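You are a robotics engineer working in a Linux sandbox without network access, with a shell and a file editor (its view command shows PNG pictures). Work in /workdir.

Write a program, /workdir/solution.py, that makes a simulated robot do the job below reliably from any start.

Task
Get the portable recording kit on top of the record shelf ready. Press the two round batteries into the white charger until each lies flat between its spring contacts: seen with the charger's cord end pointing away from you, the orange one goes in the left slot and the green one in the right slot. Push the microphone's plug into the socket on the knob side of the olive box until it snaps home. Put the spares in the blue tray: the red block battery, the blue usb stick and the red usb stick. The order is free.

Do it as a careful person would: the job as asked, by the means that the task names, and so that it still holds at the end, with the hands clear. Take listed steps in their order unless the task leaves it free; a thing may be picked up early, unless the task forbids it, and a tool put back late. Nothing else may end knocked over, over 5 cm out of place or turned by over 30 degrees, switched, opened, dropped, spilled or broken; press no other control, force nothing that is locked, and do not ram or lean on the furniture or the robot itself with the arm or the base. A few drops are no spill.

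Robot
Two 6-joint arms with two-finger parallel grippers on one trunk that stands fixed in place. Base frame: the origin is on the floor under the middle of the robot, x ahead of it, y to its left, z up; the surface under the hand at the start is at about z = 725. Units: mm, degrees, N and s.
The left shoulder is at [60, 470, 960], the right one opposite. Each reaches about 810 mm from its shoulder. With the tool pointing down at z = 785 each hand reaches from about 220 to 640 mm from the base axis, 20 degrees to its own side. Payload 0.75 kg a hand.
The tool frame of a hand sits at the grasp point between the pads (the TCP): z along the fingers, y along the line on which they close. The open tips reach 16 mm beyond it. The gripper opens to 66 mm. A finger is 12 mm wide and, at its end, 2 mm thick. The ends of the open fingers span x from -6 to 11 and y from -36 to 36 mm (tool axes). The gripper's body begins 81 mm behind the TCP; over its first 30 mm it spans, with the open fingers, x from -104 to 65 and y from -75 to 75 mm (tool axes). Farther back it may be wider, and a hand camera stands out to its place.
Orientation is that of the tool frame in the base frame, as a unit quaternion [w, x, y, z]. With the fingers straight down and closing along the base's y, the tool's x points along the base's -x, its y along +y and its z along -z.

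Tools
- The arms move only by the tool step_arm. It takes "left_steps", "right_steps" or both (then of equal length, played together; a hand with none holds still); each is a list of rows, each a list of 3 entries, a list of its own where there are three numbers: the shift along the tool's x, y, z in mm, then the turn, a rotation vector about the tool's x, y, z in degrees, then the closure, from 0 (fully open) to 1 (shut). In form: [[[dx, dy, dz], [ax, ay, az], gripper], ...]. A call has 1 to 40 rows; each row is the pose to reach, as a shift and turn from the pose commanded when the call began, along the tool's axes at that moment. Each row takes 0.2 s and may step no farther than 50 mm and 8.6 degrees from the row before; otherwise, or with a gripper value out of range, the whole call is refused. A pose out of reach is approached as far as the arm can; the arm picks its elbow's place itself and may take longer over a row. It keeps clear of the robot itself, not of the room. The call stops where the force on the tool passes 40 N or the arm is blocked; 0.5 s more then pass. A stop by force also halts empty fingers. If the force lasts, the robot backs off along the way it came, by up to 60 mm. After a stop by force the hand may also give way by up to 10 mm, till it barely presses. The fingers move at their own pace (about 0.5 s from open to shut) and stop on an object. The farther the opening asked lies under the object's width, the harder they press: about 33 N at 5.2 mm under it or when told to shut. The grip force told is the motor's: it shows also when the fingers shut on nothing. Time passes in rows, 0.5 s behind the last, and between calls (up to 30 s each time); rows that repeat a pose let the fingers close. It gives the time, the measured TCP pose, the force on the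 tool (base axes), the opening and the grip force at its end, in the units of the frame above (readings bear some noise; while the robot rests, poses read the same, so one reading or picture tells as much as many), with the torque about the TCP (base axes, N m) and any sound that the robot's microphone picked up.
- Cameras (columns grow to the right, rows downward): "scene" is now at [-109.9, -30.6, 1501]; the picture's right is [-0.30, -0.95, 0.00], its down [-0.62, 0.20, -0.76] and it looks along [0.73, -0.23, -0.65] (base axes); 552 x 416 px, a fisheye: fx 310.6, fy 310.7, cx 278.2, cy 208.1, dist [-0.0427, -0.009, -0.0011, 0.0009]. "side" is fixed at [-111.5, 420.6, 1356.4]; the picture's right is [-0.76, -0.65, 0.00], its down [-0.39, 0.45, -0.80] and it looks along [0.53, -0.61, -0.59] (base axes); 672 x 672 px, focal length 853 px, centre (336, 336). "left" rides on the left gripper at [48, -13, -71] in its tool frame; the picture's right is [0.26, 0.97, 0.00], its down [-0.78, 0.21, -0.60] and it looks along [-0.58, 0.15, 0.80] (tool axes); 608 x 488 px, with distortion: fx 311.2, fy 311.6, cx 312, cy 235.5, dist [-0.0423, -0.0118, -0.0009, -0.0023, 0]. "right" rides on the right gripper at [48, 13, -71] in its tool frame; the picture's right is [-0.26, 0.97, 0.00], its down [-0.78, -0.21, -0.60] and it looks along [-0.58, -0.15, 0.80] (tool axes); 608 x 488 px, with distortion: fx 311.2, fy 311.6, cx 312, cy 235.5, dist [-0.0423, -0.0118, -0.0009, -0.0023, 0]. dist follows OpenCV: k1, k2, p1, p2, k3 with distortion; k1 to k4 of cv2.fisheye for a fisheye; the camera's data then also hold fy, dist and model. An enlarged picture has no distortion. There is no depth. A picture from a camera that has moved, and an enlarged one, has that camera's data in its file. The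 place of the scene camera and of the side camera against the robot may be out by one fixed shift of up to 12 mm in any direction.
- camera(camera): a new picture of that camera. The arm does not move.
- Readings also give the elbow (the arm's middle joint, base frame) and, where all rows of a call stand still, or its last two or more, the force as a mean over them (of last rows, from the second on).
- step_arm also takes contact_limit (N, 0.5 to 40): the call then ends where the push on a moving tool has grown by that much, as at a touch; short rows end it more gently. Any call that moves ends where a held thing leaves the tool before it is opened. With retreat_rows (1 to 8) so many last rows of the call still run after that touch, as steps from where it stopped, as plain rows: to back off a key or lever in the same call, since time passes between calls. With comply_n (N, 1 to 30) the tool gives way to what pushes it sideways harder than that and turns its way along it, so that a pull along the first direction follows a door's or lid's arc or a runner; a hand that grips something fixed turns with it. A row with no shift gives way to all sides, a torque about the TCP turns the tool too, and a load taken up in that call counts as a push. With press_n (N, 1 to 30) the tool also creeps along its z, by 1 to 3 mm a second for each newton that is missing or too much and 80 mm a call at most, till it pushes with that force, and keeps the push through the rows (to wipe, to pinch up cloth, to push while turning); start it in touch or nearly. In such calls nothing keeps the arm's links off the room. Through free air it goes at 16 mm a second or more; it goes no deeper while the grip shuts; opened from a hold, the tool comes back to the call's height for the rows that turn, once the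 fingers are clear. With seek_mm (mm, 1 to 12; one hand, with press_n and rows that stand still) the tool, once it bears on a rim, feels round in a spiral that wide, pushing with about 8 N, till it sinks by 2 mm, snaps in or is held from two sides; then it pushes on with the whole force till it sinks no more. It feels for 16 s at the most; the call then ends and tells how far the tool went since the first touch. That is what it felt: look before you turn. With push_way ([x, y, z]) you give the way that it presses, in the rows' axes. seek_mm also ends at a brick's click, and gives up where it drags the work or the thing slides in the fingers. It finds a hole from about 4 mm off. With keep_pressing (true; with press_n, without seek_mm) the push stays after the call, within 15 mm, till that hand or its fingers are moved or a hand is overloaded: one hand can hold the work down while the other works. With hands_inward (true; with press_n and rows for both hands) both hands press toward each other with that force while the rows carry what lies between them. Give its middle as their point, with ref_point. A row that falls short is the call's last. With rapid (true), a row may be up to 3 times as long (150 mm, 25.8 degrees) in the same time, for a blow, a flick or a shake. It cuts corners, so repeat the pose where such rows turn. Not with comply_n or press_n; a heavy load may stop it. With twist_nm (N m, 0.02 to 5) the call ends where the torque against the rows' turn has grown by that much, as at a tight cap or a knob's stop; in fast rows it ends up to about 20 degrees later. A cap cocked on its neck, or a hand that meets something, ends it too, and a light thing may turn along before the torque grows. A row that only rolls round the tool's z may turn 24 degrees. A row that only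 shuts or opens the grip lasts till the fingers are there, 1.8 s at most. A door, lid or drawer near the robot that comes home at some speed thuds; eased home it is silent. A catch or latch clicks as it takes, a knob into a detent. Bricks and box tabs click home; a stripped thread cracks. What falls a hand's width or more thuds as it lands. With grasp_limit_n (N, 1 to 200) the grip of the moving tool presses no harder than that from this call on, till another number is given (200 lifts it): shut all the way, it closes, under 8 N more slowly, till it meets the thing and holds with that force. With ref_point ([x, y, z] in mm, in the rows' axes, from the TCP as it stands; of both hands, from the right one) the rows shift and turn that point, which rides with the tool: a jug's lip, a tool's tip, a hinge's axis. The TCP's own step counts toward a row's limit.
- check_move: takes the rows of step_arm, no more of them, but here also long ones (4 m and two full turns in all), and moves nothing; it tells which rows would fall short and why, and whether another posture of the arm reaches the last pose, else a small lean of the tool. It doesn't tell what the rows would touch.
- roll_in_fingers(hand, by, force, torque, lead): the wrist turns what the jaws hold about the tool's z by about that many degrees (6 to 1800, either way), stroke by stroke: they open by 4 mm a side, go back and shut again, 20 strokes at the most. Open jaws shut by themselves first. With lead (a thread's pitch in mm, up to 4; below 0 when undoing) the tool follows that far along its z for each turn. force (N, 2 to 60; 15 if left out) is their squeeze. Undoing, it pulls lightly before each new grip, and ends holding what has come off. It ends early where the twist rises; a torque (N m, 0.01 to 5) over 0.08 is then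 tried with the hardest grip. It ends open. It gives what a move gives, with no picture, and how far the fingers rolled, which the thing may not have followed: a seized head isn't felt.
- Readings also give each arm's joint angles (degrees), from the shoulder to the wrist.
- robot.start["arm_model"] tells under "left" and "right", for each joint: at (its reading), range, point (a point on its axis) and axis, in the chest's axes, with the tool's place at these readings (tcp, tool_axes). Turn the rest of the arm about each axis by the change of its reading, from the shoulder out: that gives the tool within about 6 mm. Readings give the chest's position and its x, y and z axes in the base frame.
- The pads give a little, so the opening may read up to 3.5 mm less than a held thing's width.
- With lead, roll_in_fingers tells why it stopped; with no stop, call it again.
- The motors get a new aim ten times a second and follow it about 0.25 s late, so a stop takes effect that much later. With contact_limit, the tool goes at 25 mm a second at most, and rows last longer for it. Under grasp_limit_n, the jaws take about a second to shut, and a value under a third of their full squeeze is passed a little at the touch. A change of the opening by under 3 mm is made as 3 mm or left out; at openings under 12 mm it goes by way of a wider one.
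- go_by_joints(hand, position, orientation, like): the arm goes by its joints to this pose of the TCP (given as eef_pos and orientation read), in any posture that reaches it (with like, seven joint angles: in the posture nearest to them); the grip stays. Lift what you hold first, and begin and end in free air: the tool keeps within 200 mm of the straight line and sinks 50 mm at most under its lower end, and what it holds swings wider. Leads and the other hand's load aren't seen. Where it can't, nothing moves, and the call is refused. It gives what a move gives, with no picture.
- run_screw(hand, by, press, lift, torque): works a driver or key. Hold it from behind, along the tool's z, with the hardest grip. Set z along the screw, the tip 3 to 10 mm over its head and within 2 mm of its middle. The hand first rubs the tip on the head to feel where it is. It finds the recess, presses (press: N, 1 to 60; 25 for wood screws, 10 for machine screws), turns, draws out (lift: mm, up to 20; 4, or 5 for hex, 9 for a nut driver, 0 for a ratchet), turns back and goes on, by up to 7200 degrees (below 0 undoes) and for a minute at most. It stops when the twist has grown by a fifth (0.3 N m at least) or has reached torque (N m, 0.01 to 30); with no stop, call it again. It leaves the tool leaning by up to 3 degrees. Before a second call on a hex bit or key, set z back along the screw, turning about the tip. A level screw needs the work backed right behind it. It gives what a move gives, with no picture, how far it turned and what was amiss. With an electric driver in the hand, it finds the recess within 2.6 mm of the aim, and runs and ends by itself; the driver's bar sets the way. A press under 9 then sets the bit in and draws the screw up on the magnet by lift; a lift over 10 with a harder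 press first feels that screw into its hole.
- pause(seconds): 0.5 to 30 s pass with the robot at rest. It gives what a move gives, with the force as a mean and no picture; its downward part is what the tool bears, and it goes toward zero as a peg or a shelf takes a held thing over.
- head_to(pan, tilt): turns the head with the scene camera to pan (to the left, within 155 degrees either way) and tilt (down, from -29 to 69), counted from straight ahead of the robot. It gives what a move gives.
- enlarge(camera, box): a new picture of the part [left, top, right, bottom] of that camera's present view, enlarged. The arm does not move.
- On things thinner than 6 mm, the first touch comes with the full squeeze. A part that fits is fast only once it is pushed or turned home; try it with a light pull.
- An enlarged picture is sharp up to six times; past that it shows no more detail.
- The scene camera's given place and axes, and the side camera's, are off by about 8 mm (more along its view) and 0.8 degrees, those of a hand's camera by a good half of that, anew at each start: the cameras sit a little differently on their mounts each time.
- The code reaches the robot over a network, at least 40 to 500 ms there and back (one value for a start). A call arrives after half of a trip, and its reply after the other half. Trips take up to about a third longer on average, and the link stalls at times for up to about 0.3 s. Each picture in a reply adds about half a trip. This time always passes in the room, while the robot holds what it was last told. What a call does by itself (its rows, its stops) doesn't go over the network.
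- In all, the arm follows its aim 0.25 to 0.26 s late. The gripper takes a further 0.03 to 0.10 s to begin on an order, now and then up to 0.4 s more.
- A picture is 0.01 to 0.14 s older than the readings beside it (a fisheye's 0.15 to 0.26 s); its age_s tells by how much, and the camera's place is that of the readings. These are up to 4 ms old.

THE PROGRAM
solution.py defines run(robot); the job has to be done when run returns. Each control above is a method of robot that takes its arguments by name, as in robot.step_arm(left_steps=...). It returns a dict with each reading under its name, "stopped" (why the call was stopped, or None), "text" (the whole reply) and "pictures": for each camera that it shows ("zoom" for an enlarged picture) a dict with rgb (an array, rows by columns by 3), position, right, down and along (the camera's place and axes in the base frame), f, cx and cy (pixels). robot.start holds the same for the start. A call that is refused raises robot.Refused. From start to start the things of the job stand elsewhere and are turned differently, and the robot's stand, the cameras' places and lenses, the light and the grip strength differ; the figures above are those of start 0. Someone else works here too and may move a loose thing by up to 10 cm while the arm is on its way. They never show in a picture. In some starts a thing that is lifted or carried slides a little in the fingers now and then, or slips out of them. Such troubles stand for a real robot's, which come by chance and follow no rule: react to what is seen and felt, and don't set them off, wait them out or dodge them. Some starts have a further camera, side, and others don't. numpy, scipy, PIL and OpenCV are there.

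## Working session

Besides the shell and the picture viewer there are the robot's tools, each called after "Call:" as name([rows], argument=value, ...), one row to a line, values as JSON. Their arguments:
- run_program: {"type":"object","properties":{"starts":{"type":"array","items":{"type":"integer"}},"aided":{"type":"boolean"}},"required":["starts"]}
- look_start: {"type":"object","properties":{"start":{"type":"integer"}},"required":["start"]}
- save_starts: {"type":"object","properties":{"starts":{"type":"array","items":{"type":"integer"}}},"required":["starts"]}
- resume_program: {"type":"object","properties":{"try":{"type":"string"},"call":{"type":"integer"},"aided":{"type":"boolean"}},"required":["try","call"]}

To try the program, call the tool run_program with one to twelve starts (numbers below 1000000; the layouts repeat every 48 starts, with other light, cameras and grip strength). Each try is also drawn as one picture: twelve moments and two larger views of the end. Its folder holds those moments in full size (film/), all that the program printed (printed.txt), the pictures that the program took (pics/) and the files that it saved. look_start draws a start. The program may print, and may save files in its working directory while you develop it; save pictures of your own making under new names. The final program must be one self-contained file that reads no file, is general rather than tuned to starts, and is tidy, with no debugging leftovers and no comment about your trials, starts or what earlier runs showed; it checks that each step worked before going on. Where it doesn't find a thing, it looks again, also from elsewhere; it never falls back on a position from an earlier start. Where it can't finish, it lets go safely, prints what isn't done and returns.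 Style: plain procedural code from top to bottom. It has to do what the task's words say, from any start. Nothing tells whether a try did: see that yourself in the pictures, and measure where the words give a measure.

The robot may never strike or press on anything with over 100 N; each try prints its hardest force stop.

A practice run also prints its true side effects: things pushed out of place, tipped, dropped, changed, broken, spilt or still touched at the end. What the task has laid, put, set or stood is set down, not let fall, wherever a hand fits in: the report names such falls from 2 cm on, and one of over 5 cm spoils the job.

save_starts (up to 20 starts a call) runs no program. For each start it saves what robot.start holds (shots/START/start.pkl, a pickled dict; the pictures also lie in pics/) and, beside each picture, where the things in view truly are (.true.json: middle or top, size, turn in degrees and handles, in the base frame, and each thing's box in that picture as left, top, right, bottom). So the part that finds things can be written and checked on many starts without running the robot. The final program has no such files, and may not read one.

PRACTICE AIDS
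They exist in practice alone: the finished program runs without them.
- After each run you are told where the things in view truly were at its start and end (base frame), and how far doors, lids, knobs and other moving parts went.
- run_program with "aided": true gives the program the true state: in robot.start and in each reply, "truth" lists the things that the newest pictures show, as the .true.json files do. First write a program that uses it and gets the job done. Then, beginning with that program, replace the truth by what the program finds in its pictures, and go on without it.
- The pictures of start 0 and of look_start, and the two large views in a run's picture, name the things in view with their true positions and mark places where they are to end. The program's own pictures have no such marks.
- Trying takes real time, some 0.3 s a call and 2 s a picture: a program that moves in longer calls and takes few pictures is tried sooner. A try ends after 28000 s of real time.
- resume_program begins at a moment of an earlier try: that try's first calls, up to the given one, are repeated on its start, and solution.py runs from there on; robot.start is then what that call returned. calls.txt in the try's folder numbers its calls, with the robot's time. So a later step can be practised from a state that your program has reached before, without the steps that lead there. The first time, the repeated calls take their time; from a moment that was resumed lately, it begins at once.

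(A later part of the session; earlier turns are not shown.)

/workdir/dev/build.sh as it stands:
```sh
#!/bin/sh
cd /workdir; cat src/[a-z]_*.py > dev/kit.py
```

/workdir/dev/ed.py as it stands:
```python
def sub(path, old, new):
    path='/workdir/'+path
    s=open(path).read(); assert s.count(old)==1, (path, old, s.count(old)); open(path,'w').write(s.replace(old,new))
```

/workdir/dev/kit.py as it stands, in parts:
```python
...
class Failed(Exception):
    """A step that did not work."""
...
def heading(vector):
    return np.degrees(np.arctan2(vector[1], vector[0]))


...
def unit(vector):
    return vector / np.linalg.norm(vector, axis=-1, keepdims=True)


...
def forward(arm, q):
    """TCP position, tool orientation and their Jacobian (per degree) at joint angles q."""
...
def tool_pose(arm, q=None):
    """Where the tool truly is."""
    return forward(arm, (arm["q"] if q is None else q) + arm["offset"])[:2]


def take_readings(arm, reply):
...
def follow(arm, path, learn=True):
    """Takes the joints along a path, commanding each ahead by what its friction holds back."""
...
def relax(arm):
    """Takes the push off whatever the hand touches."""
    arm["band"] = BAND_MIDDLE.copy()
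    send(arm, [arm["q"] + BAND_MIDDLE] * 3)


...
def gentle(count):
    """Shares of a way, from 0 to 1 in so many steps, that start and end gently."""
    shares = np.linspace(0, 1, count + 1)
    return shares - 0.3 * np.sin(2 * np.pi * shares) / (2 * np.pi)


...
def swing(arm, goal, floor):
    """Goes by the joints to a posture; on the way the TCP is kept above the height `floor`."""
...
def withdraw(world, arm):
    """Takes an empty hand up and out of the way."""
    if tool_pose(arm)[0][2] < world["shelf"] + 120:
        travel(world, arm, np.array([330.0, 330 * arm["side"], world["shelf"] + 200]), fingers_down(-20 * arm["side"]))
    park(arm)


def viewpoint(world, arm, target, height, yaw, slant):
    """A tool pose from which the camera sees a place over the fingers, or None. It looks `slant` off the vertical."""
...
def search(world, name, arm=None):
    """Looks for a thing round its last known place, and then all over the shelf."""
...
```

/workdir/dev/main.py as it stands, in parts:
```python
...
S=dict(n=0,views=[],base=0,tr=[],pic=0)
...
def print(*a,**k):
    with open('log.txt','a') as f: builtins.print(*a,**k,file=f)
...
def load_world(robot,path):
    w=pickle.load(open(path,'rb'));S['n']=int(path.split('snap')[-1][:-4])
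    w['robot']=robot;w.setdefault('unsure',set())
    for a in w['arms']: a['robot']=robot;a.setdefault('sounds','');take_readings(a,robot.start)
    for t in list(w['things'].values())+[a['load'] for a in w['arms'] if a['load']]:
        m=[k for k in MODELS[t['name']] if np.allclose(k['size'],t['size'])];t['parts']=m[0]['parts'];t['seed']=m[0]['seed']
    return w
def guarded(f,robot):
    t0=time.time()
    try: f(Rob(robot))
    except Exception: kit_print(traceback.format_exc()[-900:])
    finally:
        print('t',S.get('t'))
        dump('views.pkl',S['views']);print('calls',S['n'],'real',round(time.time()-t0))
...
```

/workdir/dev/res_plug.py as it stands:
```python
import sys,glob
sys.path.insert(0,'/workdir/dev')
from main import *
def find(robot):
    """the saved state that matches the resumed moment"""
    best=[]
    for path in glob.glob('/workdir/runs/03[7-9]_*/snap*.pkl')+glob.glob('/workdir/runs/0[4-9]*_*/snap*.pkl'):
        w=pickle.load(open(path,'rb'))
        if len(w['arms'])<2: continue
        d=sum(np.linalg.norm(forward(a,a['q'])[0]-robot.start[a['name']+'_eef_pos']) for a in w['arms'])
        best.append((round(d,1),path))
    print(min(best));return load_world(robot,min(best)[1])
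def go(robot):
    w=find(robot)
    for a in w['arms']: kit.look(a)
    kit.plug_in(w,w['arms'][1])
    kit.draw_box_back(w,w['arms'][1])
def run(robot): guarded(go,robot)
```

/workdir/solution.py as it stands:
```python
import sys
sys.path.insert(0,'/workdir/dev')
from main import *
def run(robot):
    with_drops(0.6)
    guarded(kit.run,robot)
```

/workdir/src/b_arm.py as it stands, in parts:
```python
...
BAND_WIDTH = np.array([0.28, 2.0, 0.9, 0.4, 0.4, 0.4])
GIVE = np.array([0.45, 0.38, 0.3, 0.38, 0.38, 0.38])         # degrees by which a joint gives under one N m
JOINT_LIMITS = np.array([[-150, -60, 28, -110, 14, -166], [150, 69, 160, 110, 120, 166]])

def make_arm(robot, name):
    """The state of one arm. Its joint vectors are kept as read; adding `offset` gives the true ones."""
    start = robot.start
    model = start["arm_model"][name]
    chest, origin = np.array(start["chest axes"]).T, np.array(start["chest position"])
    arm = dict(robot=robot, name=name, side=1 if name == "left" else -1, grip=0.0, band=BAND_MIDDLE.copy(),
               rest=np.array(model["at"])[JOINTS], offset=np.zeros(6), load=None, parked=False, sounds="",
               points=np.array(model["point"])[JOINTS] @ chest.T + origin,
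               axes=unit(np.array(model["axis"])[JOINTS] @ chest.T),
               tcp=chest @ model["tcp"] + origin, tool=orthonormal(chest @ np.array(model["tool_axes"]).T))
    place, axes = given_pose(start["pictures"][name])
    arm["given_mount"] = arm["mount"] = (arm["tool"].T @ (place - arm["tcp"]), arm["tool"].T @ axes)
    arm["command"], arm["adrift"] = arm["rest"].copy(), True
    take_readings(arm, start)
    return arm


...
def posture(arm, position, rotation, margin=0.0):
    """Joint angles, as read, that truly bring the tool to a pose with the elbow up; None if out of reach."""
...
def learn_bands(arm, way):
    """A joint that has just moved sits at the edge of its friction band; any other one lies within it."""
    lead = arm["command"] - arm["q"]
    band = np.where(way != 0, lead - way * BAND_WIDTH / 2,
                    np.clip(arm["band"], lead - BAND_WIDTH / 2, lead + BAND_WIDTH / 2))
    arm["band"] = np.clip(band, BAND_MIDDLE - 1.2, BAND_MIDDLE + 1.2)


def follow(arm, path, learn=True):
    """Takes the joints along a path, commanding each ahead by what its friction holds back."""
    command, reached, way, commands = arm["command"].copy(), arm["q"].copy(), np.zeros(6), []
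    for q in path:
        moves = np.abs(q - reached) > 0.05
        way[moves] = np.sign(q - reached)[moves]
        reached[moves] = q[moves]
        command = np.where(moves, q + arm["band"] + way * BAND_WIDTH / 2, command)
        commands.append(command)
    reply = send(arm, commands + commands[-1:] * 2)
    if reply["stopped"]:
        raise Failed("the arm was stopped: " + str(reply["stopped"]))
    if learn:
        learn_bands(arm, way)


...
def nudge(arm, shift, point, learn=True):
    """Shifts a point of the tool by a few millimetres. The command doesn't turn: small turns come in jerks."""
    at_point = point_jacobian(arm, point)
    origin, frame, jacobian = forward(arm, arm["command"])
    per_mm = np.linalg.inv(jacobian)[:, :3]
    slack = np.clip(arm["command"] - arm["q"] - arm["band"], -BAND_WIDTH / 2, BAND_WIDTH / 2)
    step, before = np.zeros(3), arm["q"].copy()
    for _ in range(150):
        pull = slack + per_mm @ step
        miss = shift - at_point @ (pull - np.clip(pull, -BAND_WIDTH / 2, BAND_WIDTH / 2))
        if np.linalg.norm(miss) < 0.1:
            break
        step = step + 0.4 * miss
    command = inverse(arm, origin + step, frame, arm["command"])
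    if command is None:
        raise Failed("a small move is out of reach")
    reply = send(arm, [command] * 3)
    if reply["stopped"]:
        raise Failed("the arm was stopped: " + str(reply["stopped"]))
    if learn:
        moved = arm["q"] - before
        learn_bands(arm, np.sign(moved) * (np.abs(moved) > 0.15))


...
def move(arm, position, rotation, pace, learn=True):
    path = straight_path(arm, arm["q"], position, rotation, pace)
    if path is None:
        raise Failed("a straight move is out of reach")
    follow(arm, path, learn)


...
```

```bash
cd /workdir && cat > dev/res_fric.py <<'EOF'
from res_plug import *
def go(robot):
    w=find(robot);a=w['arms'][1]
    kit.withdraw(w,a)
    def Q(e): return np.array([42,62-e/2-4,e,0,88,-8.])
    def tau(r):
        p,R,J=forward(a,a['q']);F=np.r_[r['right_wrist_force'],np.array(r['right_moment'])]
        return np.r_[np.degrees(J[:3].T@F[:3])/1000+J[3:].T@F[3:]]
    for step in (5,2.5,1.2,0.6):
        for e0,e1 in ((62,24),(24,62)):
            for k in range(6):
                try: kit.swing(a,Q(e0),800);break
                except Failed: pass
            start=a['q'].copy()
            n=int(abs(e1-start[2])/step)
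            try: kit.follow(a,list(np.linspace(start,Q(e1),n+1)[1:]));ok=True
            except Failed: ok=False
            r=robot.log[-1][2] if robot.log else robot.pause(seconds=.5)
            builtins.print(step,round(start[2]),e1,ok,a['q'],r['right_wrist_force'],tau(r))
def run(robot): guarded(go,robot)
EOF
cp dev/res_fric.py solution.py; sed -i '1i import sys; sys.path.insert(0,"/workdir/dev")' solution.py; ls runs/049_start62/ | grep snap | tr '\n' ' '
```

```text
snap108.pkl snap123.pkl snap129.pkl snap133.pkl snap154.pkl snap168.pkl snap182.pkl snap187.pkl snap192.pkl snap197.pkl snap202.pkl snap207.pkl snap212.pkl snap217.pkl snap222.pkl snap227.pkl snap232.pkl snap237.pkl snap242.pkl snap251.pkl snap261.pkl snap280.pkl snap307.pkl snap333.pkl snap342.pkl snap49.pkl snap76.pkl snap86.pkl 
```

Call:
resume_program(try="049_start62", call=49, aided=false)

```text
start 62: the program ran to its end; ended at 172 s after 26 calls; force stops 1, the hardest at 40 N; side effects: none; picture: runs/050_start62/film.png
truly, at the start (base frame, mm): rechargeable battery middle [327.0, -138.0, 732.0], turned 160.0 degrees; first charger slot top [499.0, -57.0, 743.0], turned 90.0 degrees; rechargeable battery middle [391.0, 25.0, 732.0], turned 157.0 degrees; second charger slot top [461.0, -57.0, 743.0], turned 90.0 degrees; usb stick middle [401.0, 140.0, 729.0], turned 90.0 degrees; blue battery tray middle [569.0, 169.0, 732.0], turned -153.0 degrees; usb stick middle [621.0, 70.0, 729.0], turned 90.0 degrees; block battery middle [348.0, 172.0, 749.0], turned -67.0 degrees; microphone plug middle [408.0, -200.0, 731.0], turned 90.0 degrees; interface input socket middle [507.0, -164.0, 748.0], turned -90.0 degrees; battery charger middle [480.0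, -50.0, 739.0], turned 180.0 degrees; interface gain knob middle [499.0, -200.0, 748.0], turned to 135.0 degrees (shut 0.0, open 270.0); interface volume knob middle [499.0, -280.0, 753.0], turned to 135.0 degrees (shut 0.0, open 270.0); microphone cord middle [469.0, -322.0, 742.0]; olive audio interface middle [570.0, -230.0, 751.0], turned -90.0 degrees; charger mains cord middle [592.0, -115.0, 729.0]
truly, at the end (base frame, mm): rechargeable battery middle [327.0, -138.0, 732.0], turned 160.0 degrees; first charger slot top [499.0, -57.0, 743.0], turned 90.0 degrees; rechargeable battery middle [391.0, 25.0, 732.0], turned 157.0 degrees; second charger slot top [461.0, -57.0, 743.0], turned 90.0 degrees; usb stick middle [401.0, 140.0, 729.0], turned 90.0 degrees; blue battery tray middle [569.0, 169.0, 732.0], turned -153.0 degrees; usb stick middle [621.0, 70.0, 729.0], turned 90.0 degrees; block battery middle [348.0, 172.0, 749.0], turned -67.0 degrees; microphone plug middle [408.0, -200.0, 731.0], turned 90.0 degrees; battery charger middle [480.0, -50.0, 739.0], turned 180.0 degrees; interface gain knob middle [499.0, -200.0, 748.0], turned to 135.0 degrees (shut 0.0, open 270.0); charger mains cord middle [592.0, -115.0, 729.0]; headphones middle [500.0, 410.0, 762.0], turned 90.0 degrees; charger mains plug middle [644.0, -50.0, 736.0], turned 90.0 degrees; olive audio interface middle [570.0, -230.0, 751.0], turned -90.0 degrees; interface volume knob middle [499.0, -280.0, 753.0], turned to 135.0 degrees (shut 0.0, open 270.0)
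truly, parts that move: interface gain knob turns from 0 (shut) to 270 (open) degrees: 135 at the start, 135 to 135 on the way, 135 at the end; interface volume knob turns from 0 (shut) to 270 (open) degrees: 135 at the start, 135 to 135 on the way, 135 at the end
5 62 24 True [42.1  46.62 23.92  0.2  87.61 -7.9 ] [-1.7, -0.5, 0.8] [ 0.45 -0.52 -0.05  0.12  0.33  0.01]
5 26 62 True [41.72 27.63 60.71  0.41 88.99 -8.3 ] [14.9, 14.7, 2.6] [ 0.45 -0.48 -4.96  0.1  -4.36  0.04]
2.5 62 24 True [42.31 45.3  24.7  -0.1  87.8  -7.7 ] [-20.5, -19.1, -10.0] [-0.17  3.37  5.55 -0.    5.6  -0.02]
2.5 24 62 True [41.99 27.61 61.6   0.2  88.59 -8.2 ] [19.7, 17.4, 5.0] [-0.11 -1.03 -6.34 -0.08 -4.95 -0.03]
1.2 62 24 True [42.04 45.78 23.94  0.51 87.37 -7.9 ] [9.4, 8.8, 7.7] [ 0.15 -3.24 -3.41  0.18 -2.58  0.02]
1.2 25 62 True [42.03 26.82 61.03  0.41 87.72 -7.8 ] [18.7, 17.6, 6.0] [ 0.24 -1.32 -6.38  0.07 -4.87 -0.  ]
0.6 62 24 True [41.89 46.83 21.81  0.4  89.   -7.6 ] [-18.8, -17.6, -8.3] [-0.32  2.56  4.58 -0.19  5.07 -0.02]
0.6 26 62 False [42.25 42.39 31.41 -0.48 87.82 -7.9 ] [-20.5, -18.5, -11.0] [0.01 4.15 6.45 0.02 5.59 0.  ]
```

```bash
cd /workdir && cat > dev/res_fric.py <<'EOF'
import sys; sys.path.insert(0,"/workdir/dev")
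from res_plug import *
def go(robot):
    w=load_world(robot,'/workdir/runs/049_start62/snap182.pkl');a=w['arms'][1]
    paths=[];f=kit.follow
    def spy(arm,path,learn=True): paths.append(np.array(path));raise Failed('x')
    kit.follow=spy
    try: kit.search(w,'charger')
    except Failed: pass
    kit.follow=f
    P=paths[0];q0=a['q'].copy();builtins.print(q0);builtins.print(P)
    last=[None]
    s0=kit.send
    def send(arm,c): last[0]=s0(arm,c);return last[0]
    kit.send=send
    def tryit(path,tag):
        try: kit.follow(a,list(path));ok=True
        except Failed: ok=False
        r=last[0];builtins.print(tag,ok,a['q'].round(),r['right_wrist_force'],r['right_moment'])
        return ok
    for q in P[::2]: tryit([q],'step')
    for k in (1,2,4):
        tryit(np.linspace(a['q'],P[0],25)[1:],'back')
        tryit(np.concatenate([np.linspace(p,q,k+1)[1:] for p,q in zip(P[:-1],P[1:])]),'slow%d'%k)
def run(robot): guarded(go,robot)
EOF
cp dev/res_fric.py solution.py
```

```text
(no output)
```

Call:
resume_program(try="049_start62", call=182, aided=false)

```text
start 62: the program ran to its end; ended at 476 s after 20 calls; force stops 1, the hardest at 40 N; side effects: none; picture: runs/051_start62/film.png
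truly, at the start (base frame, mm): rechargeable battery middle [327.0, -138.0, 732.0], turned 160.0 degrees; first charger slot top [499.0, -57.0, 743.0], turned 90.0 degrees; rechargeable battery middle [391.0, 25.0, 732.0], turned 157.0 degrees; second charger slot top [461.0, -57.0, 743.0], turned 90.0 degrees; usb stick middle [401.0, 140.0, 729.0], turned 90.0 degrees; blue battery tray middle [569.0, 169.0, 732.0], turned -153.0 degrees; usb stick middle [621.0, 70.0, 729.0], turned 90.0 degrees; block battery middle [348.0, 172.0, 749.0], turned -67.0 degrees; microphone plug middle [408.0, -200.0, 731.0], turned 90.0 degrees; interface input socket middle [507.0, -164.0, 748.0], turned -90.0 degrees; battery charger middle [480.0, -50.0, 739.0], turned 180.0 degrees; interface gain knob middle [499.0, -200.0, 748.0], turned to 135.0 degrees (shut 0.0, open 270.0); interface volume knob middle [499.0, -280.0, 753.0], turned to 135.0 degrees (shut 0.0, open 270.0); microphone cord middle [469.0, -322.0, 742.0]; olive audio interface middle [570.0, -230.0, 751.0], turned -90.0 degrees; charger mains cord middle [592.0, -115.0, 729.0]
truly, at the end (base frame, mm): rechargeable battery middle [518.0, -62.0, 750.0], turned -93.0 degrees; first charger slot top [518.0, -63.0, 743.0], turned 88.0 degrees; rechargeable battery middle [391.0, -35.0, 732.0], turned 150.0 degrees; second charger slot top [480.0, -62.0, 743.0], turned 88.0 degrees; usb stick middle [599.0, 259.0, 733.0], turned 119.0 degrees; blue battery tray middle [594.0, 240.0, 732.0], turned -150.0 degrees; usb stick middle [587.0, 216.0, 733.0], turned 119.0 degrees; block battery middle [348.0, 172.0, 749.0], turned -67.0 degrees; microphone plug middle [408.0, -200.0, 731.0], turned 90.0 degrees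; interface input socket middle [507.0, -164.0, 748.0], turned -90.0 degrees; battery charger middle [499.0, -56.0, 739.0], turned 178.0 degrees; interface gain knob middle [499.0, -200.0, 748.0], turned to 135.0 degrees (shut 0.0, open 270.0); charger mains cord middle [594.0, -117.0, 729.0]; olive audio interface middle [570.0, -230.0, 751.0], turned -90.0 degrees; charger mains plug middle [644.0, -50.0, 736.0], turned 90.0 degrees; interface volume knob middle [499.0, -280.0, 753.0], turned to 135.0 degrees (shut 0.0, open 270.0)
truly, parts that move: interface gain knob turns from 0 (shut) to 270 (open) degrees: 135 at the start, 135 to 135 on the way, 135 at the end; interface volume knob turns from 0 (shut) to 270 (open) degrees: 135 at the start, 135 to 135 on the way, 135 at the end
[55.3  50.23 63.54 -6.5  65.62 89.4 ]
[[55.3  50.23 63.54 -6.5  65.62 89.4 ]
 [54.88 50.42 62.52 -6.23 66.57 86.22]
 [54.43 50.62 61.45 -5.95 67.56 82.92]
 [53.96 50.83 60.31 -5.65 68.62 79.37]
 [53.43 51.08 59.06 -5.32 69.78 75.47]
 [52.86 51.35 57.67 -4.96 71.05 71.18]
 [52.22 51.65 56.15 -4.57 72.45 66.47]
 [51.54 51.98 54.51 -4.14 73.96 61.36]
 [50.8  52.34 52.75 -3.68 75.57 55.91]
 [50.04 52.72 50.91 -3.2  77.24 50.21]
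 [49.25 53.11 49.04 -2.71 78.94 44.39]
 [48.47 53.51 47.16 -2.22 80.64 38.56]
 [47.7  53.9  45.33 -1.75 82.29 32.87]
 [46.97 54.28 43.59 -1.29 83.87 27.42]
 [46.28 54.63 41.96 -0.86 85.34 22.31]
 [45.65 54.96 40.46 -0.46 86.69 17.6 ]
 [45.07 55.25 39.1  -0.1  87.92 13.31]
 [44.55 55.52 37.87  0.22 89.02  9.43]
 [44.07 55.76 36.76  0.52 90.03  5.88]
 [43.63 55.99 35.72  0.8  90.97  2.58]
 [43.2  56.2  34.73  1.07 91.87 -0.6 ]
 [43.2  56.2  34.73  1.07 91.87 -0.6 ]]
step True [55. 50. 63. -7. 66. 89.] [4.2, 4.8, -8.2] [0.06, 0.0, -0.02]
step True [54. 50. 61. -6. 68. 83.] [-15.1, -20.8, 1.6] [0.25, -0.28, 0.03]
step True [53. 51. 59. -5. 69. 75.] [-16.6, -21.1, 1.9] [0.27, -0.26, 0.03]
step True [52. 52. 57. -5. 72. 66.] [-17.2, -20.9, 0.3] [0.22, -0.3, 0.0]
step True [51. 52. 53. -4. 76. 56.] [-18.0, -20.8, -0.2] [0.23, -0.31, 0.04]
step True [49. 54. 48. -3. 80. 44.] [-19.3, -21.1, 0.4] [0.18, -0.29, 0.03]
step True [48. 54. 45. -2. 82. 33.] [-1.2, 0.3, 3.1] [-0.23, 0.27, -0.06]
step True [46. 54. 43. -1. 85. 22.] [-15.6, -14.3, -0.8] [0.05, -0.2, -0.03]
step True [45. 56. 38. -0. 89. 14.] [-25.6, -24.3, -2.5] [0.16, -0.38, 0.02]
step True [44. 56. 38.  1. 89.  6.] [-21.2, -18.5, -3.6] [0.14, -0.31, -0.03]
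step True [43. 56. 35.  1. 92. -1.] [-21.8, -19.9, -3.6] [0.13, -0.32, -0.06]
back True [55. 51. 63. -6. 66. 89.] [16.0, 22.7, -6.1] [-0.23, 0.27, -0.08]
slow1 True [43. 55. 35.  1. 91. -1.] [-25.6, -24.1, -3.9] [0.27, -0.21, -0.06]
back True [55. 51. 63. -7. 66. 89.] [17.3, 22.6, -6.7] [-0.24, 0.3, -0.09]
slow2 True [43. 56. 34.  1. 92. -0.] [-1.6, -1.5, 3.2] [-0.29, 0.2, -0.03]
back True [55. 51. 64. -7. 65. 89.] [17.2, 22.7, -6.4] [-0.26, 0.32, -0.05]
slow4 True [43. 56. 34.  1. 93. -1.] [-22.6, -21.2, -2.6] [0.14, -0.36, -0.05]
```

```bash
cd /workdir/dev && python3 - <<'EOF'
from ed import sub
sub('src/b_arm.py','''JOINT_LIMITS =''','''STRETCHED = 56          # with the elbow straighter than this, friction can read as a force that stops the arm
JOINT_LIMITS =''')
sub('src/b_arm.py','''load=None, parked=False, sounds="",
''','''load=None, parked=False, stiff=False,
               sounds="",
''')
sub('src/b_arm.py','''def follow(arm, path, learn=True):
    """Takes the joints along a path, commanding each ahead by what its friction holds back."""
    command, reached, way, commands = arm["command"].copy(), arm["q"].copy(), np.zeros(6), []
    for q in path:
        moves = np.abs(q - reached) > 0.05
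        way[moves] = np.sign(q - reached)[moves]
        reached[moves] = q[moves]
        command = np.where(moves, q + arm["band"] + way * BAND_WIDTH / 2, command)
        commands.append(command)
    reply = send(arm, commands + commands[-1:] * 2)
    if reply["stopped"]:
        raise Failed("the arm was stopped: " + str(reply["stopped"]))
    if learn:
        learn_bands(arm, way)
''','''def by_turns(first, last, way):
    """Commands from one to another in which shoulder and elbow ease off in turn, so their friction doesn't add up."""
    ease = np.diag(way * BAND_WIDTH / 2)
    steps = np.linspace(first, last, int(abs(last[2] - first[2]) / 0.8) + 2)[1:]
    return [step - ease[joint] for step in steps for joint in (1, 1, 2, 2)]


def stuck(arm, reply):
    """Whether the joints' friction may have stopped a move. Any other stop is a failure."""
    if reply["stopped"] and not ("force" in reply["stopped"] and arm["q"][2] < STRETCHED):
        raise Failed("the arm was stopped: " + reply["stopped"])
    arm["stiff"] |= bool(reply["stopped"])
    return bool(reply["stopped"])


def follow(arm, path, learn=True):
    """Takes the joints along a path, commanding each ahead by what its friction holds back."""
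    for _ in range(3):
        command, reached, way, commands = arm["command"], arm["q"].copy(), np.zeros(6), []
        for q in path:
            moves = np.abs(q - reached) > 0.05
            way[moves] = np.sign(q - reached)[moves]
            reached[moves] = q[moves]
            last, command = command, np.where(moves, q + arm["band"] + way * BAND_WIDTH / 2, command)
            easing = arm["stiff"] and q[2] < STRETCHED - 10
            commands += by_turns(last, command, way) if easing else [command]
        if not stuck(arm, send(arm, commands + commands[-1:] * 2)):
            if learn and not easing:
                learn_bands(arm, way)
            return
        path = path[np.abs(np.array(path) - arm["q"]).sum(1).argmin():]
    raise Failed("the arm keeps being stopped")
''')
sub('src/b_arm.py','''    reply = send(arm, [command] * 3)
    if reply["stopped"]:
        raise Failed("the arm was stopped: " + str(reply["stopped"]))
    if learn:
''','''    if not stuck(arm, send(arm, [command] * 3)) and learn:
''')
sub('dev/main.py',"a.setdefault('sounds','');","a.setdefault('sounds','');a.setdefault('stiff',False);")
EOF
sh build.sh; cd ..; cat > dev/res_fric.py <<'EOF'
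import sys; sys.path.insert(0,"/workdir/dev")
from res_plug import *
def go(robot):
    w=load_world(robot,'/workdir/runs/049_start62/snap49.pkl');a=w['arms'][1]
    T=w['things']['charger']['position'];b=heading(T-a['points'][1])
    Q=[]
    for side in (0,45,-45):
        p=next(p for p in (viewpoint(w,a,T,200,b+side,s) for s in (15,25,35,45)) if p);Q.append(posture(a,*p))
    builtins.print(np.array(Q))
    for q in Q: q[1:5]=q[1:5]+(q[2]-28)*np.array([.5,-1,0,.5])*(q[2]<45)
    stops=[0];s0=kit.send;F=[]
    def send(arm,c):
        r=s0(arm,c);stops[0]+=bool(r['stopped']);F.append(np.linalg.norm(r['right_wrist_force']));return r
    kit.send=send
    home=np.array([50,45,62,0,70,60.])
    kit.swing(a,home,800)
    for stiff in (False,True,False,True,False,True):
        stops[0]=0;F.clear();t0=S['t'];res=[]
        for q in (Q[0],Q[1],Q[2],Q[0],home):
            a['stiff']=stiff
            try: kit.swing(a,q,800);res.append(np.abs(a['q']-q).max())
            except Failed as e: res.append(99)
        builtins.print(stiff,stops,np.array(res),np.round(F),round(S['t']-t0))
def run(robot): guarded(go,robot)
EOF
cp dev/res_fric.py solution.py
```

```text
(no output)
```

Call:
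resume_program(try="049_start62", call=49, aided=false)

```text
start 62: the program ran to its end; ended at 457 s after 82 calls; force stops 31, the hardest at 40 N; side effects: none; picture: runs/052_start62/film.png
truly, at the start (base frame, mm): rechargeable battery middle [327.0, -138.0, 732.0], turned 160.0 degrees; first charger slot top [499.0, -57.0, 743.0], turned 90.0 degrees; rechargeable battery middle [391.0, 25.0, 732.0], turned 157.0 degrees; second charger slot top [461.0, -57.0, 743.0], turned 90.0 degrees; usb stick middle [401.0, 140.0, 729.0], turned 90.0 degrees; blue battery tray middle [569.0, 169.0, 732.0], turned -153.0 degrees; usb stick middle [621.0, 70.0, 729.0], turned 90.0 degrees; block battery middle [348.0, 172.0, 749.0], turned -67.0 degrees; microphone plug middle [408.0, -200.0, 731.0], turned 90.0 degrees; interface input socket middle [507.0, -164.0, 748.0], turned -90.0 degrees; battery charger middle [480.0, -50.0, 739.0], turned 180.0 degrees; interface gain knob middle [499.0, -200.0, 748.0], turned to 135.0 degrees (shut 0.0, open 270.0); interface volume knob middle [499.0, -280.0, 753.0], turned to 135.0 degrees (shut 0.0, open 270.0); microphone cord middle [469.0, -322.0, 742.0]; olive audio interface middle [570.0, -230.0, 751.0], turned -90.0 degrees; charger mains cord middle [592.0, -115.0, 729.0]
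truly, at the end (base frame, mm): rechargeable battery middle [327.0, -138.0, 732.0], turned 160.0 degrees; first charger slot top [499.0, -57.0, 743.0], turned 90.0 degrees; rechargeable battery middle [391.0, 25.0, 732.0], turned 157.0 degrees; second charger slot top [461.0, -57.0, 743.0], turned 90.0 degrees; usb stick middle [401.0, 140.0, 729.0], turned 90.0 degrees; blue battery tray middle [569.0, 169.0, 732.0], turned -153.0 degrees; usb stick middle [621.0, 70.0, 729.0], turned 90.0 degrees; block battery middle [348.0, 172.0, 749.0], turned -67.0 degrees; microphone plug middle [408.0, -200.0, 731.0], turned 90.0 degrees; interface input socket middle [507.0, -164.0, 748.0], turned -90.0 degrees; battery charger middle [480.0, -50.0, 739.0], turned 180.0 degrees; interface gain knob middle [499.0, -200.0, 748.0], turned to 135.0 degrees (shut 0.0, open 270.0); charger mains cord middle [592.0, -115.0, 729.0]; charger mains plug middle [644.0, -50.0, 736.0], turned 90.0 degrees; olive audio interface middle [570.0, -230.0, 751.0], turned -90.0 degrees; interface volume knob middle [499.0, -280.0, 753.0], turned to 135.0 degrees (shut 0.0, open 270.0)
truly, parts that move: interface gain knob turns from 0 (shut) to 270 (open) degrees: 135 at the start, 135 to 135 on the way, 135 at the end; interface volume knob turns from 0 (shut) to 270 (open) degrees: 135 at the start, 135 to 135 on the way, 135 at the end
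[[ 43.15  56.7   33.76   1.07  92.34  -0.59]
 [ 38.17  46.53  52.14   6.72  76.8  -51.64]
 [ 44.25  53.43  40.09   3.28  88.4   45.41]]
False [4] [ 1.49 99.    1.38  1.72  0.54] [35. 34.  1. 17. 15. 26. 16. 30.] 38
True [6] [ 0.36 99.    0.79  0.6  99.  ] [ 8. 12. 30. 31. 12.  6. 21.  3. 23.] 76
False [7] [ 0.92 99.    0.82  1.88 99.  ] [35. 33. 25. 12. 18. 24.  5. 31. 34. 29.] 43
True [2] [0.71 0.92 0.33 0.71 0.6 ] [14.  3. 21. 19.  2.  3. 29.] 107
False [6] [ 0.91 99.    0.27  0.62 99.  ] [ 5. 34. 16. 21.  3. 17. 34. 31. 12.] 31
True [6] [ 0.28 99.    1.11  1.8  99.  ] [12. 34. 26. 32. 13.  2. 21. 24. 18.] 59
```

```bash
cd /workdir && cat > dev/res_fric.py <<'EOF'
import sys; sys.path.insert(0,"/workdir/dev")
from res_plug import *
def go(robot):
    w=load_world(robot,'/workdir/runs/049_start62/snap49.pkl');a=w['arms'][1]
    kit.swing(a,np.array([50,45,62,0,70,60.]),800)
    last=[0];s0=kit.send
    def send(arm,c): last[0]=s0(arm,c);return last[0]
    kit.send=send
    def rad():
        r=last[0];u=unit((tool_pose(a)[0]-a['points'][1])*[1,1,0]);return '%5.0f%s'%(np.array(r['right_wrist_force'])@u,'S' if r['stopped'] else ' ')
    for e in (52,42,32):
        q=np.array([43,73-e/2,e,1,110-e/2,0.])
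        try: kit.swing(a,q,800)
        except Failed: pass
        out=[]
        for name,way in (('s',[0,1,0,0,0,0]),('e',[0,0,-1,0,0,0]),('w',[0,0,0,0,1,0]),('se',[0,1,-2,0,0,0]),('sew',[0,1,-2,0,1,0])):
            out.append(name)
            for sign in (1,-1):
                relax(a);z=rad();way=np.array(way,float)
                base=a['q']+BAND_MIDDLE+sign*np.sign(way)*BAND_WIDTH/2
                kit.send(a,[base+sign*way*k*.4 for k in (1,2,3,4,4,4)]);out.append(rad())
        builtins.print(e,a['q'][2].round(),' '.join(out))
def run(robot): guarded(go,robot)
EOF
cp dev/res_fric.py solution.py
```

```text
(no output)
```

Call:
resume_program(try="049_start62", call=49, aided=false)

```text
start 62: the program ran to its end; ended at 210 s after 65 calls; force stops 2, the hardest at 40 N; side effects: none; picture: runs/053_start62/film.png
truly, at the start (base frame, mm): rechargeable battery middle [327.0, -138.0, 732.0], turned 160.0 degrees; first charger slot top [499.0, -57.0, 743.0], turned 90.0 degrees; rechargeable battery middle [391.0, 25.0, 732.0], turned 157.0 degrees; second charger slot top [461.0, -57.0, 743.0], turned 90.0 degrees; usb stick middle [401.0, 140.0, 729.0], turned 90.0 degrees; blue battery tray middle [569.0, 169.0, 732.0], turned -153.0 degrees; usb stick middle [621.0, 70.0, 729.0], turned 90.0 degrees; block battery middle [348.0, 172.0, 749.0], turned -67.0 degrees; microphone plug middle [408.0, -200.0, 731.0], turned 90.0 degrees; interface input socket middle [507.0, -164.0, 748.0], turned -90.0 degrees; battery charger middle [480.0, -50.0, 739.0], turned 180.0 degrees; interface gain knob middle [499.0, -200.0, 748.0], turned to 135.0 degrees (shut 0.0, open 270.0); interface volume knob middle [499.0, -280.0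, 753.0], turned to 135.0 degrees (shut 0.0, open 270.0); microphone cord middle [469.0, -322.0, 742.0]; olive audio interface middle [570.0, -230.0, 751.0], turned -90.0 degrees; charger mains cord middle [592.0, -115.0, 729.0]
truly, at the end (base frame, mm): rechargeable battery middle [327.0, -138.0, 732.0], turned 160.0 degrees; first charger slot top [499.0, -57.0, 743.0], turned 90.0 degrees; rechargeable battery middle [391.0, 25.0, 732.0], turned 157.0 degrees; second charger slot top [461.0, -57.0, 743.0], turned 90.0 degrees; usb stick middle [401.0, 140.0, 729.0], turned 90.0 degrees; blue battery tray middle [569.0, 169.0, 732.0], turned -153.0 degrees; usb stick middle [621.0, 70.0, 729.0], turned 90.0 degrees; block battery middle [348.0, 172.0, 749.0], turned -67.0 degrees; microphone plug middle [408.0, -200.0, 731.0], turned 90.0 degrees; interface input socket middle [507.0, -164.0, 748.0], turned -90.0 degrees; battery charger middle [480.0, -50.0, 739.0], turned 180.0 degrees; interface gain knob middle [499.0, -200.0, 748.0], turned to 135.0 degrees (shut 0.0, open 270.0); charger mains cord middle [592.0, -115.0, 729.0]; olive audio interface middle [570.0, -230.0, 751.0], turned -90.0 degrees; charger mains plug middle [644.0, -50.0, 736.0], turned 90.0 degrees; interface volume knob middle [499.0, -280.0, 753.0], turned to 135.0 degrees (shut 0.0, open 270.0)
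truly, parts that move: interface gain knob turns from 0 (shut) to 270 (open) degrees: 135 at the start, 135 to 135 on the way, 135 at the end; interface volume knob turns from 0 (shut) to 270 (open) degrees: 135 at the start, 135 to 135 on the way, 135 at the end
52 49.0 s   -24     13  e    -8     14  w    14    -12  se   -32     33  sew   -33     35 
42 35.0 s   -26     33  e    -9    -16  w    -1      4  se   -36    -28S sew   -36    -28S
32 25.0 s   -35     21  e   -33      8  w   -29     15  se   -16     23  sew    12     38
```

```bash
cd /workdir && cat > dev/res_fric.py <<'EOF'
import sys; sys.path.insert(0,"/workdir/dev")
from res_plug import *
def go(robot):
    w=load_world(robot,'/workdir/runs/049_start62/snap49.pkl');a=w['arms'][1]
    kit.swing(a,np.array([50,45,62,0,70,60.]),800)
    stops=[];s0=kit.send
    def send(arm,c):
        r=s0(arm,c)
        if r['stopped']: stops.append(r['stopped'].split('limit at ')[-1][:2])
        return r
    kit.send=send
    Q=lambda e,k=0:np.array([43,73-e/2,e,1,110-e/2,k])
    def joints(q):
        c=q+BAND_MIDDLE;p,R,_=forward(a,c);x,y,z,ww=Rotation.from_matrix(R).as_quat()
        r=robot.go_by_joints(hand='right',position=p.tolist(),orientation=[ww,x,y,z],like=np.insert(c,2,0).tolist())
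        take_readings(a,r);a['command']=c;a['band']=BAND_MIDDLE.copy()
        if r['stopped']: stops.append('J');a['command']=a['q'].copy()
    def plain(q,pre=0,ease=0,rows=2,step=.8):
        q0=a['q'].copy();way=np.sign(q-q0)*(np.abs(q-q0)>.3);lead=BAND_MIDDLE+way*BAND_WIDTH/2
        if pre: kit.send(a,[q0+BAND_MIDDLE+way*BAND_WIDTH/2*pre]*3)
        if ease:
            E=np.diag(way*BAND_WIDTH*ease)
            C=[p+lead-E[j] for p in np.linspace(q0,q,int(abs(q[2]-q0[2])/step)+2)[1:] for j in [2]*rows+[1]*rows]
        else: C=[q0+(q-q0)*s+lead for s in gentle(17)[1:]]
        kit.send(a,C+C[-1:]*2)
    for tag,f in (('plain',plain),('joints',joints),('pre',lambda q:plain(q,.7)),('ease2',lambda q:plain(q,0,.85,2,1.5)),('ease3',lambda q:plain(q,0,.85,3,2))):
        out=[];t0=S['t']
        for k in range(4):
            for e in (29,50):
                stops.clear();f(Q(e,-40*(e==50)));out.append('%.0f%s'%(a['q'][2],stops or ''))
                if stops and e==50:
                    for _ in range(3):
                        if a['q'][2]<48: joints(Q(52))
        builtins.print(tag,' '.join(out),round(S['t']-t0))
def run(robot): guarded(go,robot)
EOF
cp dev/res_fric.py solution.py
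```

```text
(no output)
```

Call:
resume_program(try="049_start62", call=49, aided=false)

```text
start 62: the program ran to its end; ended at 336 s after 73 calls; force stops 16, the hardest at 40 N; side effects: none; picture: runs/054_start62/film.png
truly, at the start (base frame, mm): rechargeable battery middle [327.0, -138.0, 732.0], turned 160.0 degrees; first charger slot top [499.0, -57.0, 743.0], turned 90.0 degrees; rechargeable battery middle [391.0, 25.0, 732.0], turned 157.0 degrees; second charger slot top [461.0, -57.0, 743.0], turned 90.0 degrees; usb stick middle [401.0, 140.0, 729.0], turned 90.0 degrees; blue battery tray middle [569.0, 169.0, 732.0], turned -153.0 degrees; usb stick middle [621.0, 70.0, 729.0], turned 90.0 degrees; block battery middle [348.0, 172.0, 749.0], turned -67.0 degrees; microphone plug middle [408.0, -200.0, 731.0], turned 90.0 degrees; interface input socket middle [507.0, -164.0, 748.0], turned -90.0 degrees; battery charger middle [480.0, -50.0, 739.0], turned 180.0 degrees; interface gain knob middle [499.0, -200.0, 748.0], turned to 135.0 degrees (shut 0.0, open 270.0); interface volume knob middle [499.0, -280.0, 753.0], turned to 135.0 degrees (shut 0.0, open 270.0); microphone cord middle [469.0, -322.0, 742.0]; olive audio interface middle [570.0, -230.0, 751.0], turned -90.0 degrees; charger mains cord middle [592.0, -115.0, 729.0]
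truly, at the end (base frame, mm): rechargeable battery middle [327.0, -138.0, 732.0], turned 160.0 degrees; first charger slot top [499.0, -57.0, 743.0], turned 90.0 degrees; rechargeable battery middle [391.0, 25.0, 732.0], turned 157.0 degrees; second charger slot top [461.0, -57.0, 743.0], turned 90.0 degrees; usb stick middle [401.0, 140.0, 729.0], turned 90.0 degrees; blue battery tray middle [569.0, 169.0, 732.0], turned -153.0 degrees; usb stick middle [621.0, 70.0, 729.0], turned 90.0 degrees; block battery middle [348.0, 172.0, 749.0], turned -67.0 degrees; microphone plug middle [408.0, -200.0, 731.0], turned 90.0 degrees; interface input socket middle [507.0, -164.0, 748.0], turned -90.0 degrees; battery charger middle [480.0, -50.0, 739.0], turned 180.0 degrees; interface gain knob middle [499.0, -200.0, 748.0], turned to 135.0 degrees (shut 0.0, open 270.0); charger mains cord middle [592.0, -115.0, 729.0]; olive audio interface middle [570.0, -230.0, 751.0], turned -90.0 degrees; interface volume knob middle [499.0, -280.0, 753.0], turned to 135.0 degrees (shut 0.0, open 270.0); charger mains plug middle [644.0, -50.0, 736.0], turned 90.0 degrees
truly, parts that move: interface gain knob turns from 0 (shut) to 270 (open) degrees: 135 at the start, 135 to 135 on the way, 135 at the end; interface volume knob turns from 0 (shut) to 270 (open) degrees: 135 at the start, 135 to 135 on the way, 135 at the end
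plain 28 31['40'] 28 31['40'] 29 31['40'] 27 31['40'] 30
joints 30 49 29 49 30 49 29 49 12
pre 27 32['40'] 30 32['40'] 28 30['40'] 28 30['40'] 41
ease2 28 30['40'] 30 32['40'] 27 29['40'] 27 30['40'] 69
ease3 28 29['40'] 26 31['40'] 28 30['40'] 26 30['40'] 81
```

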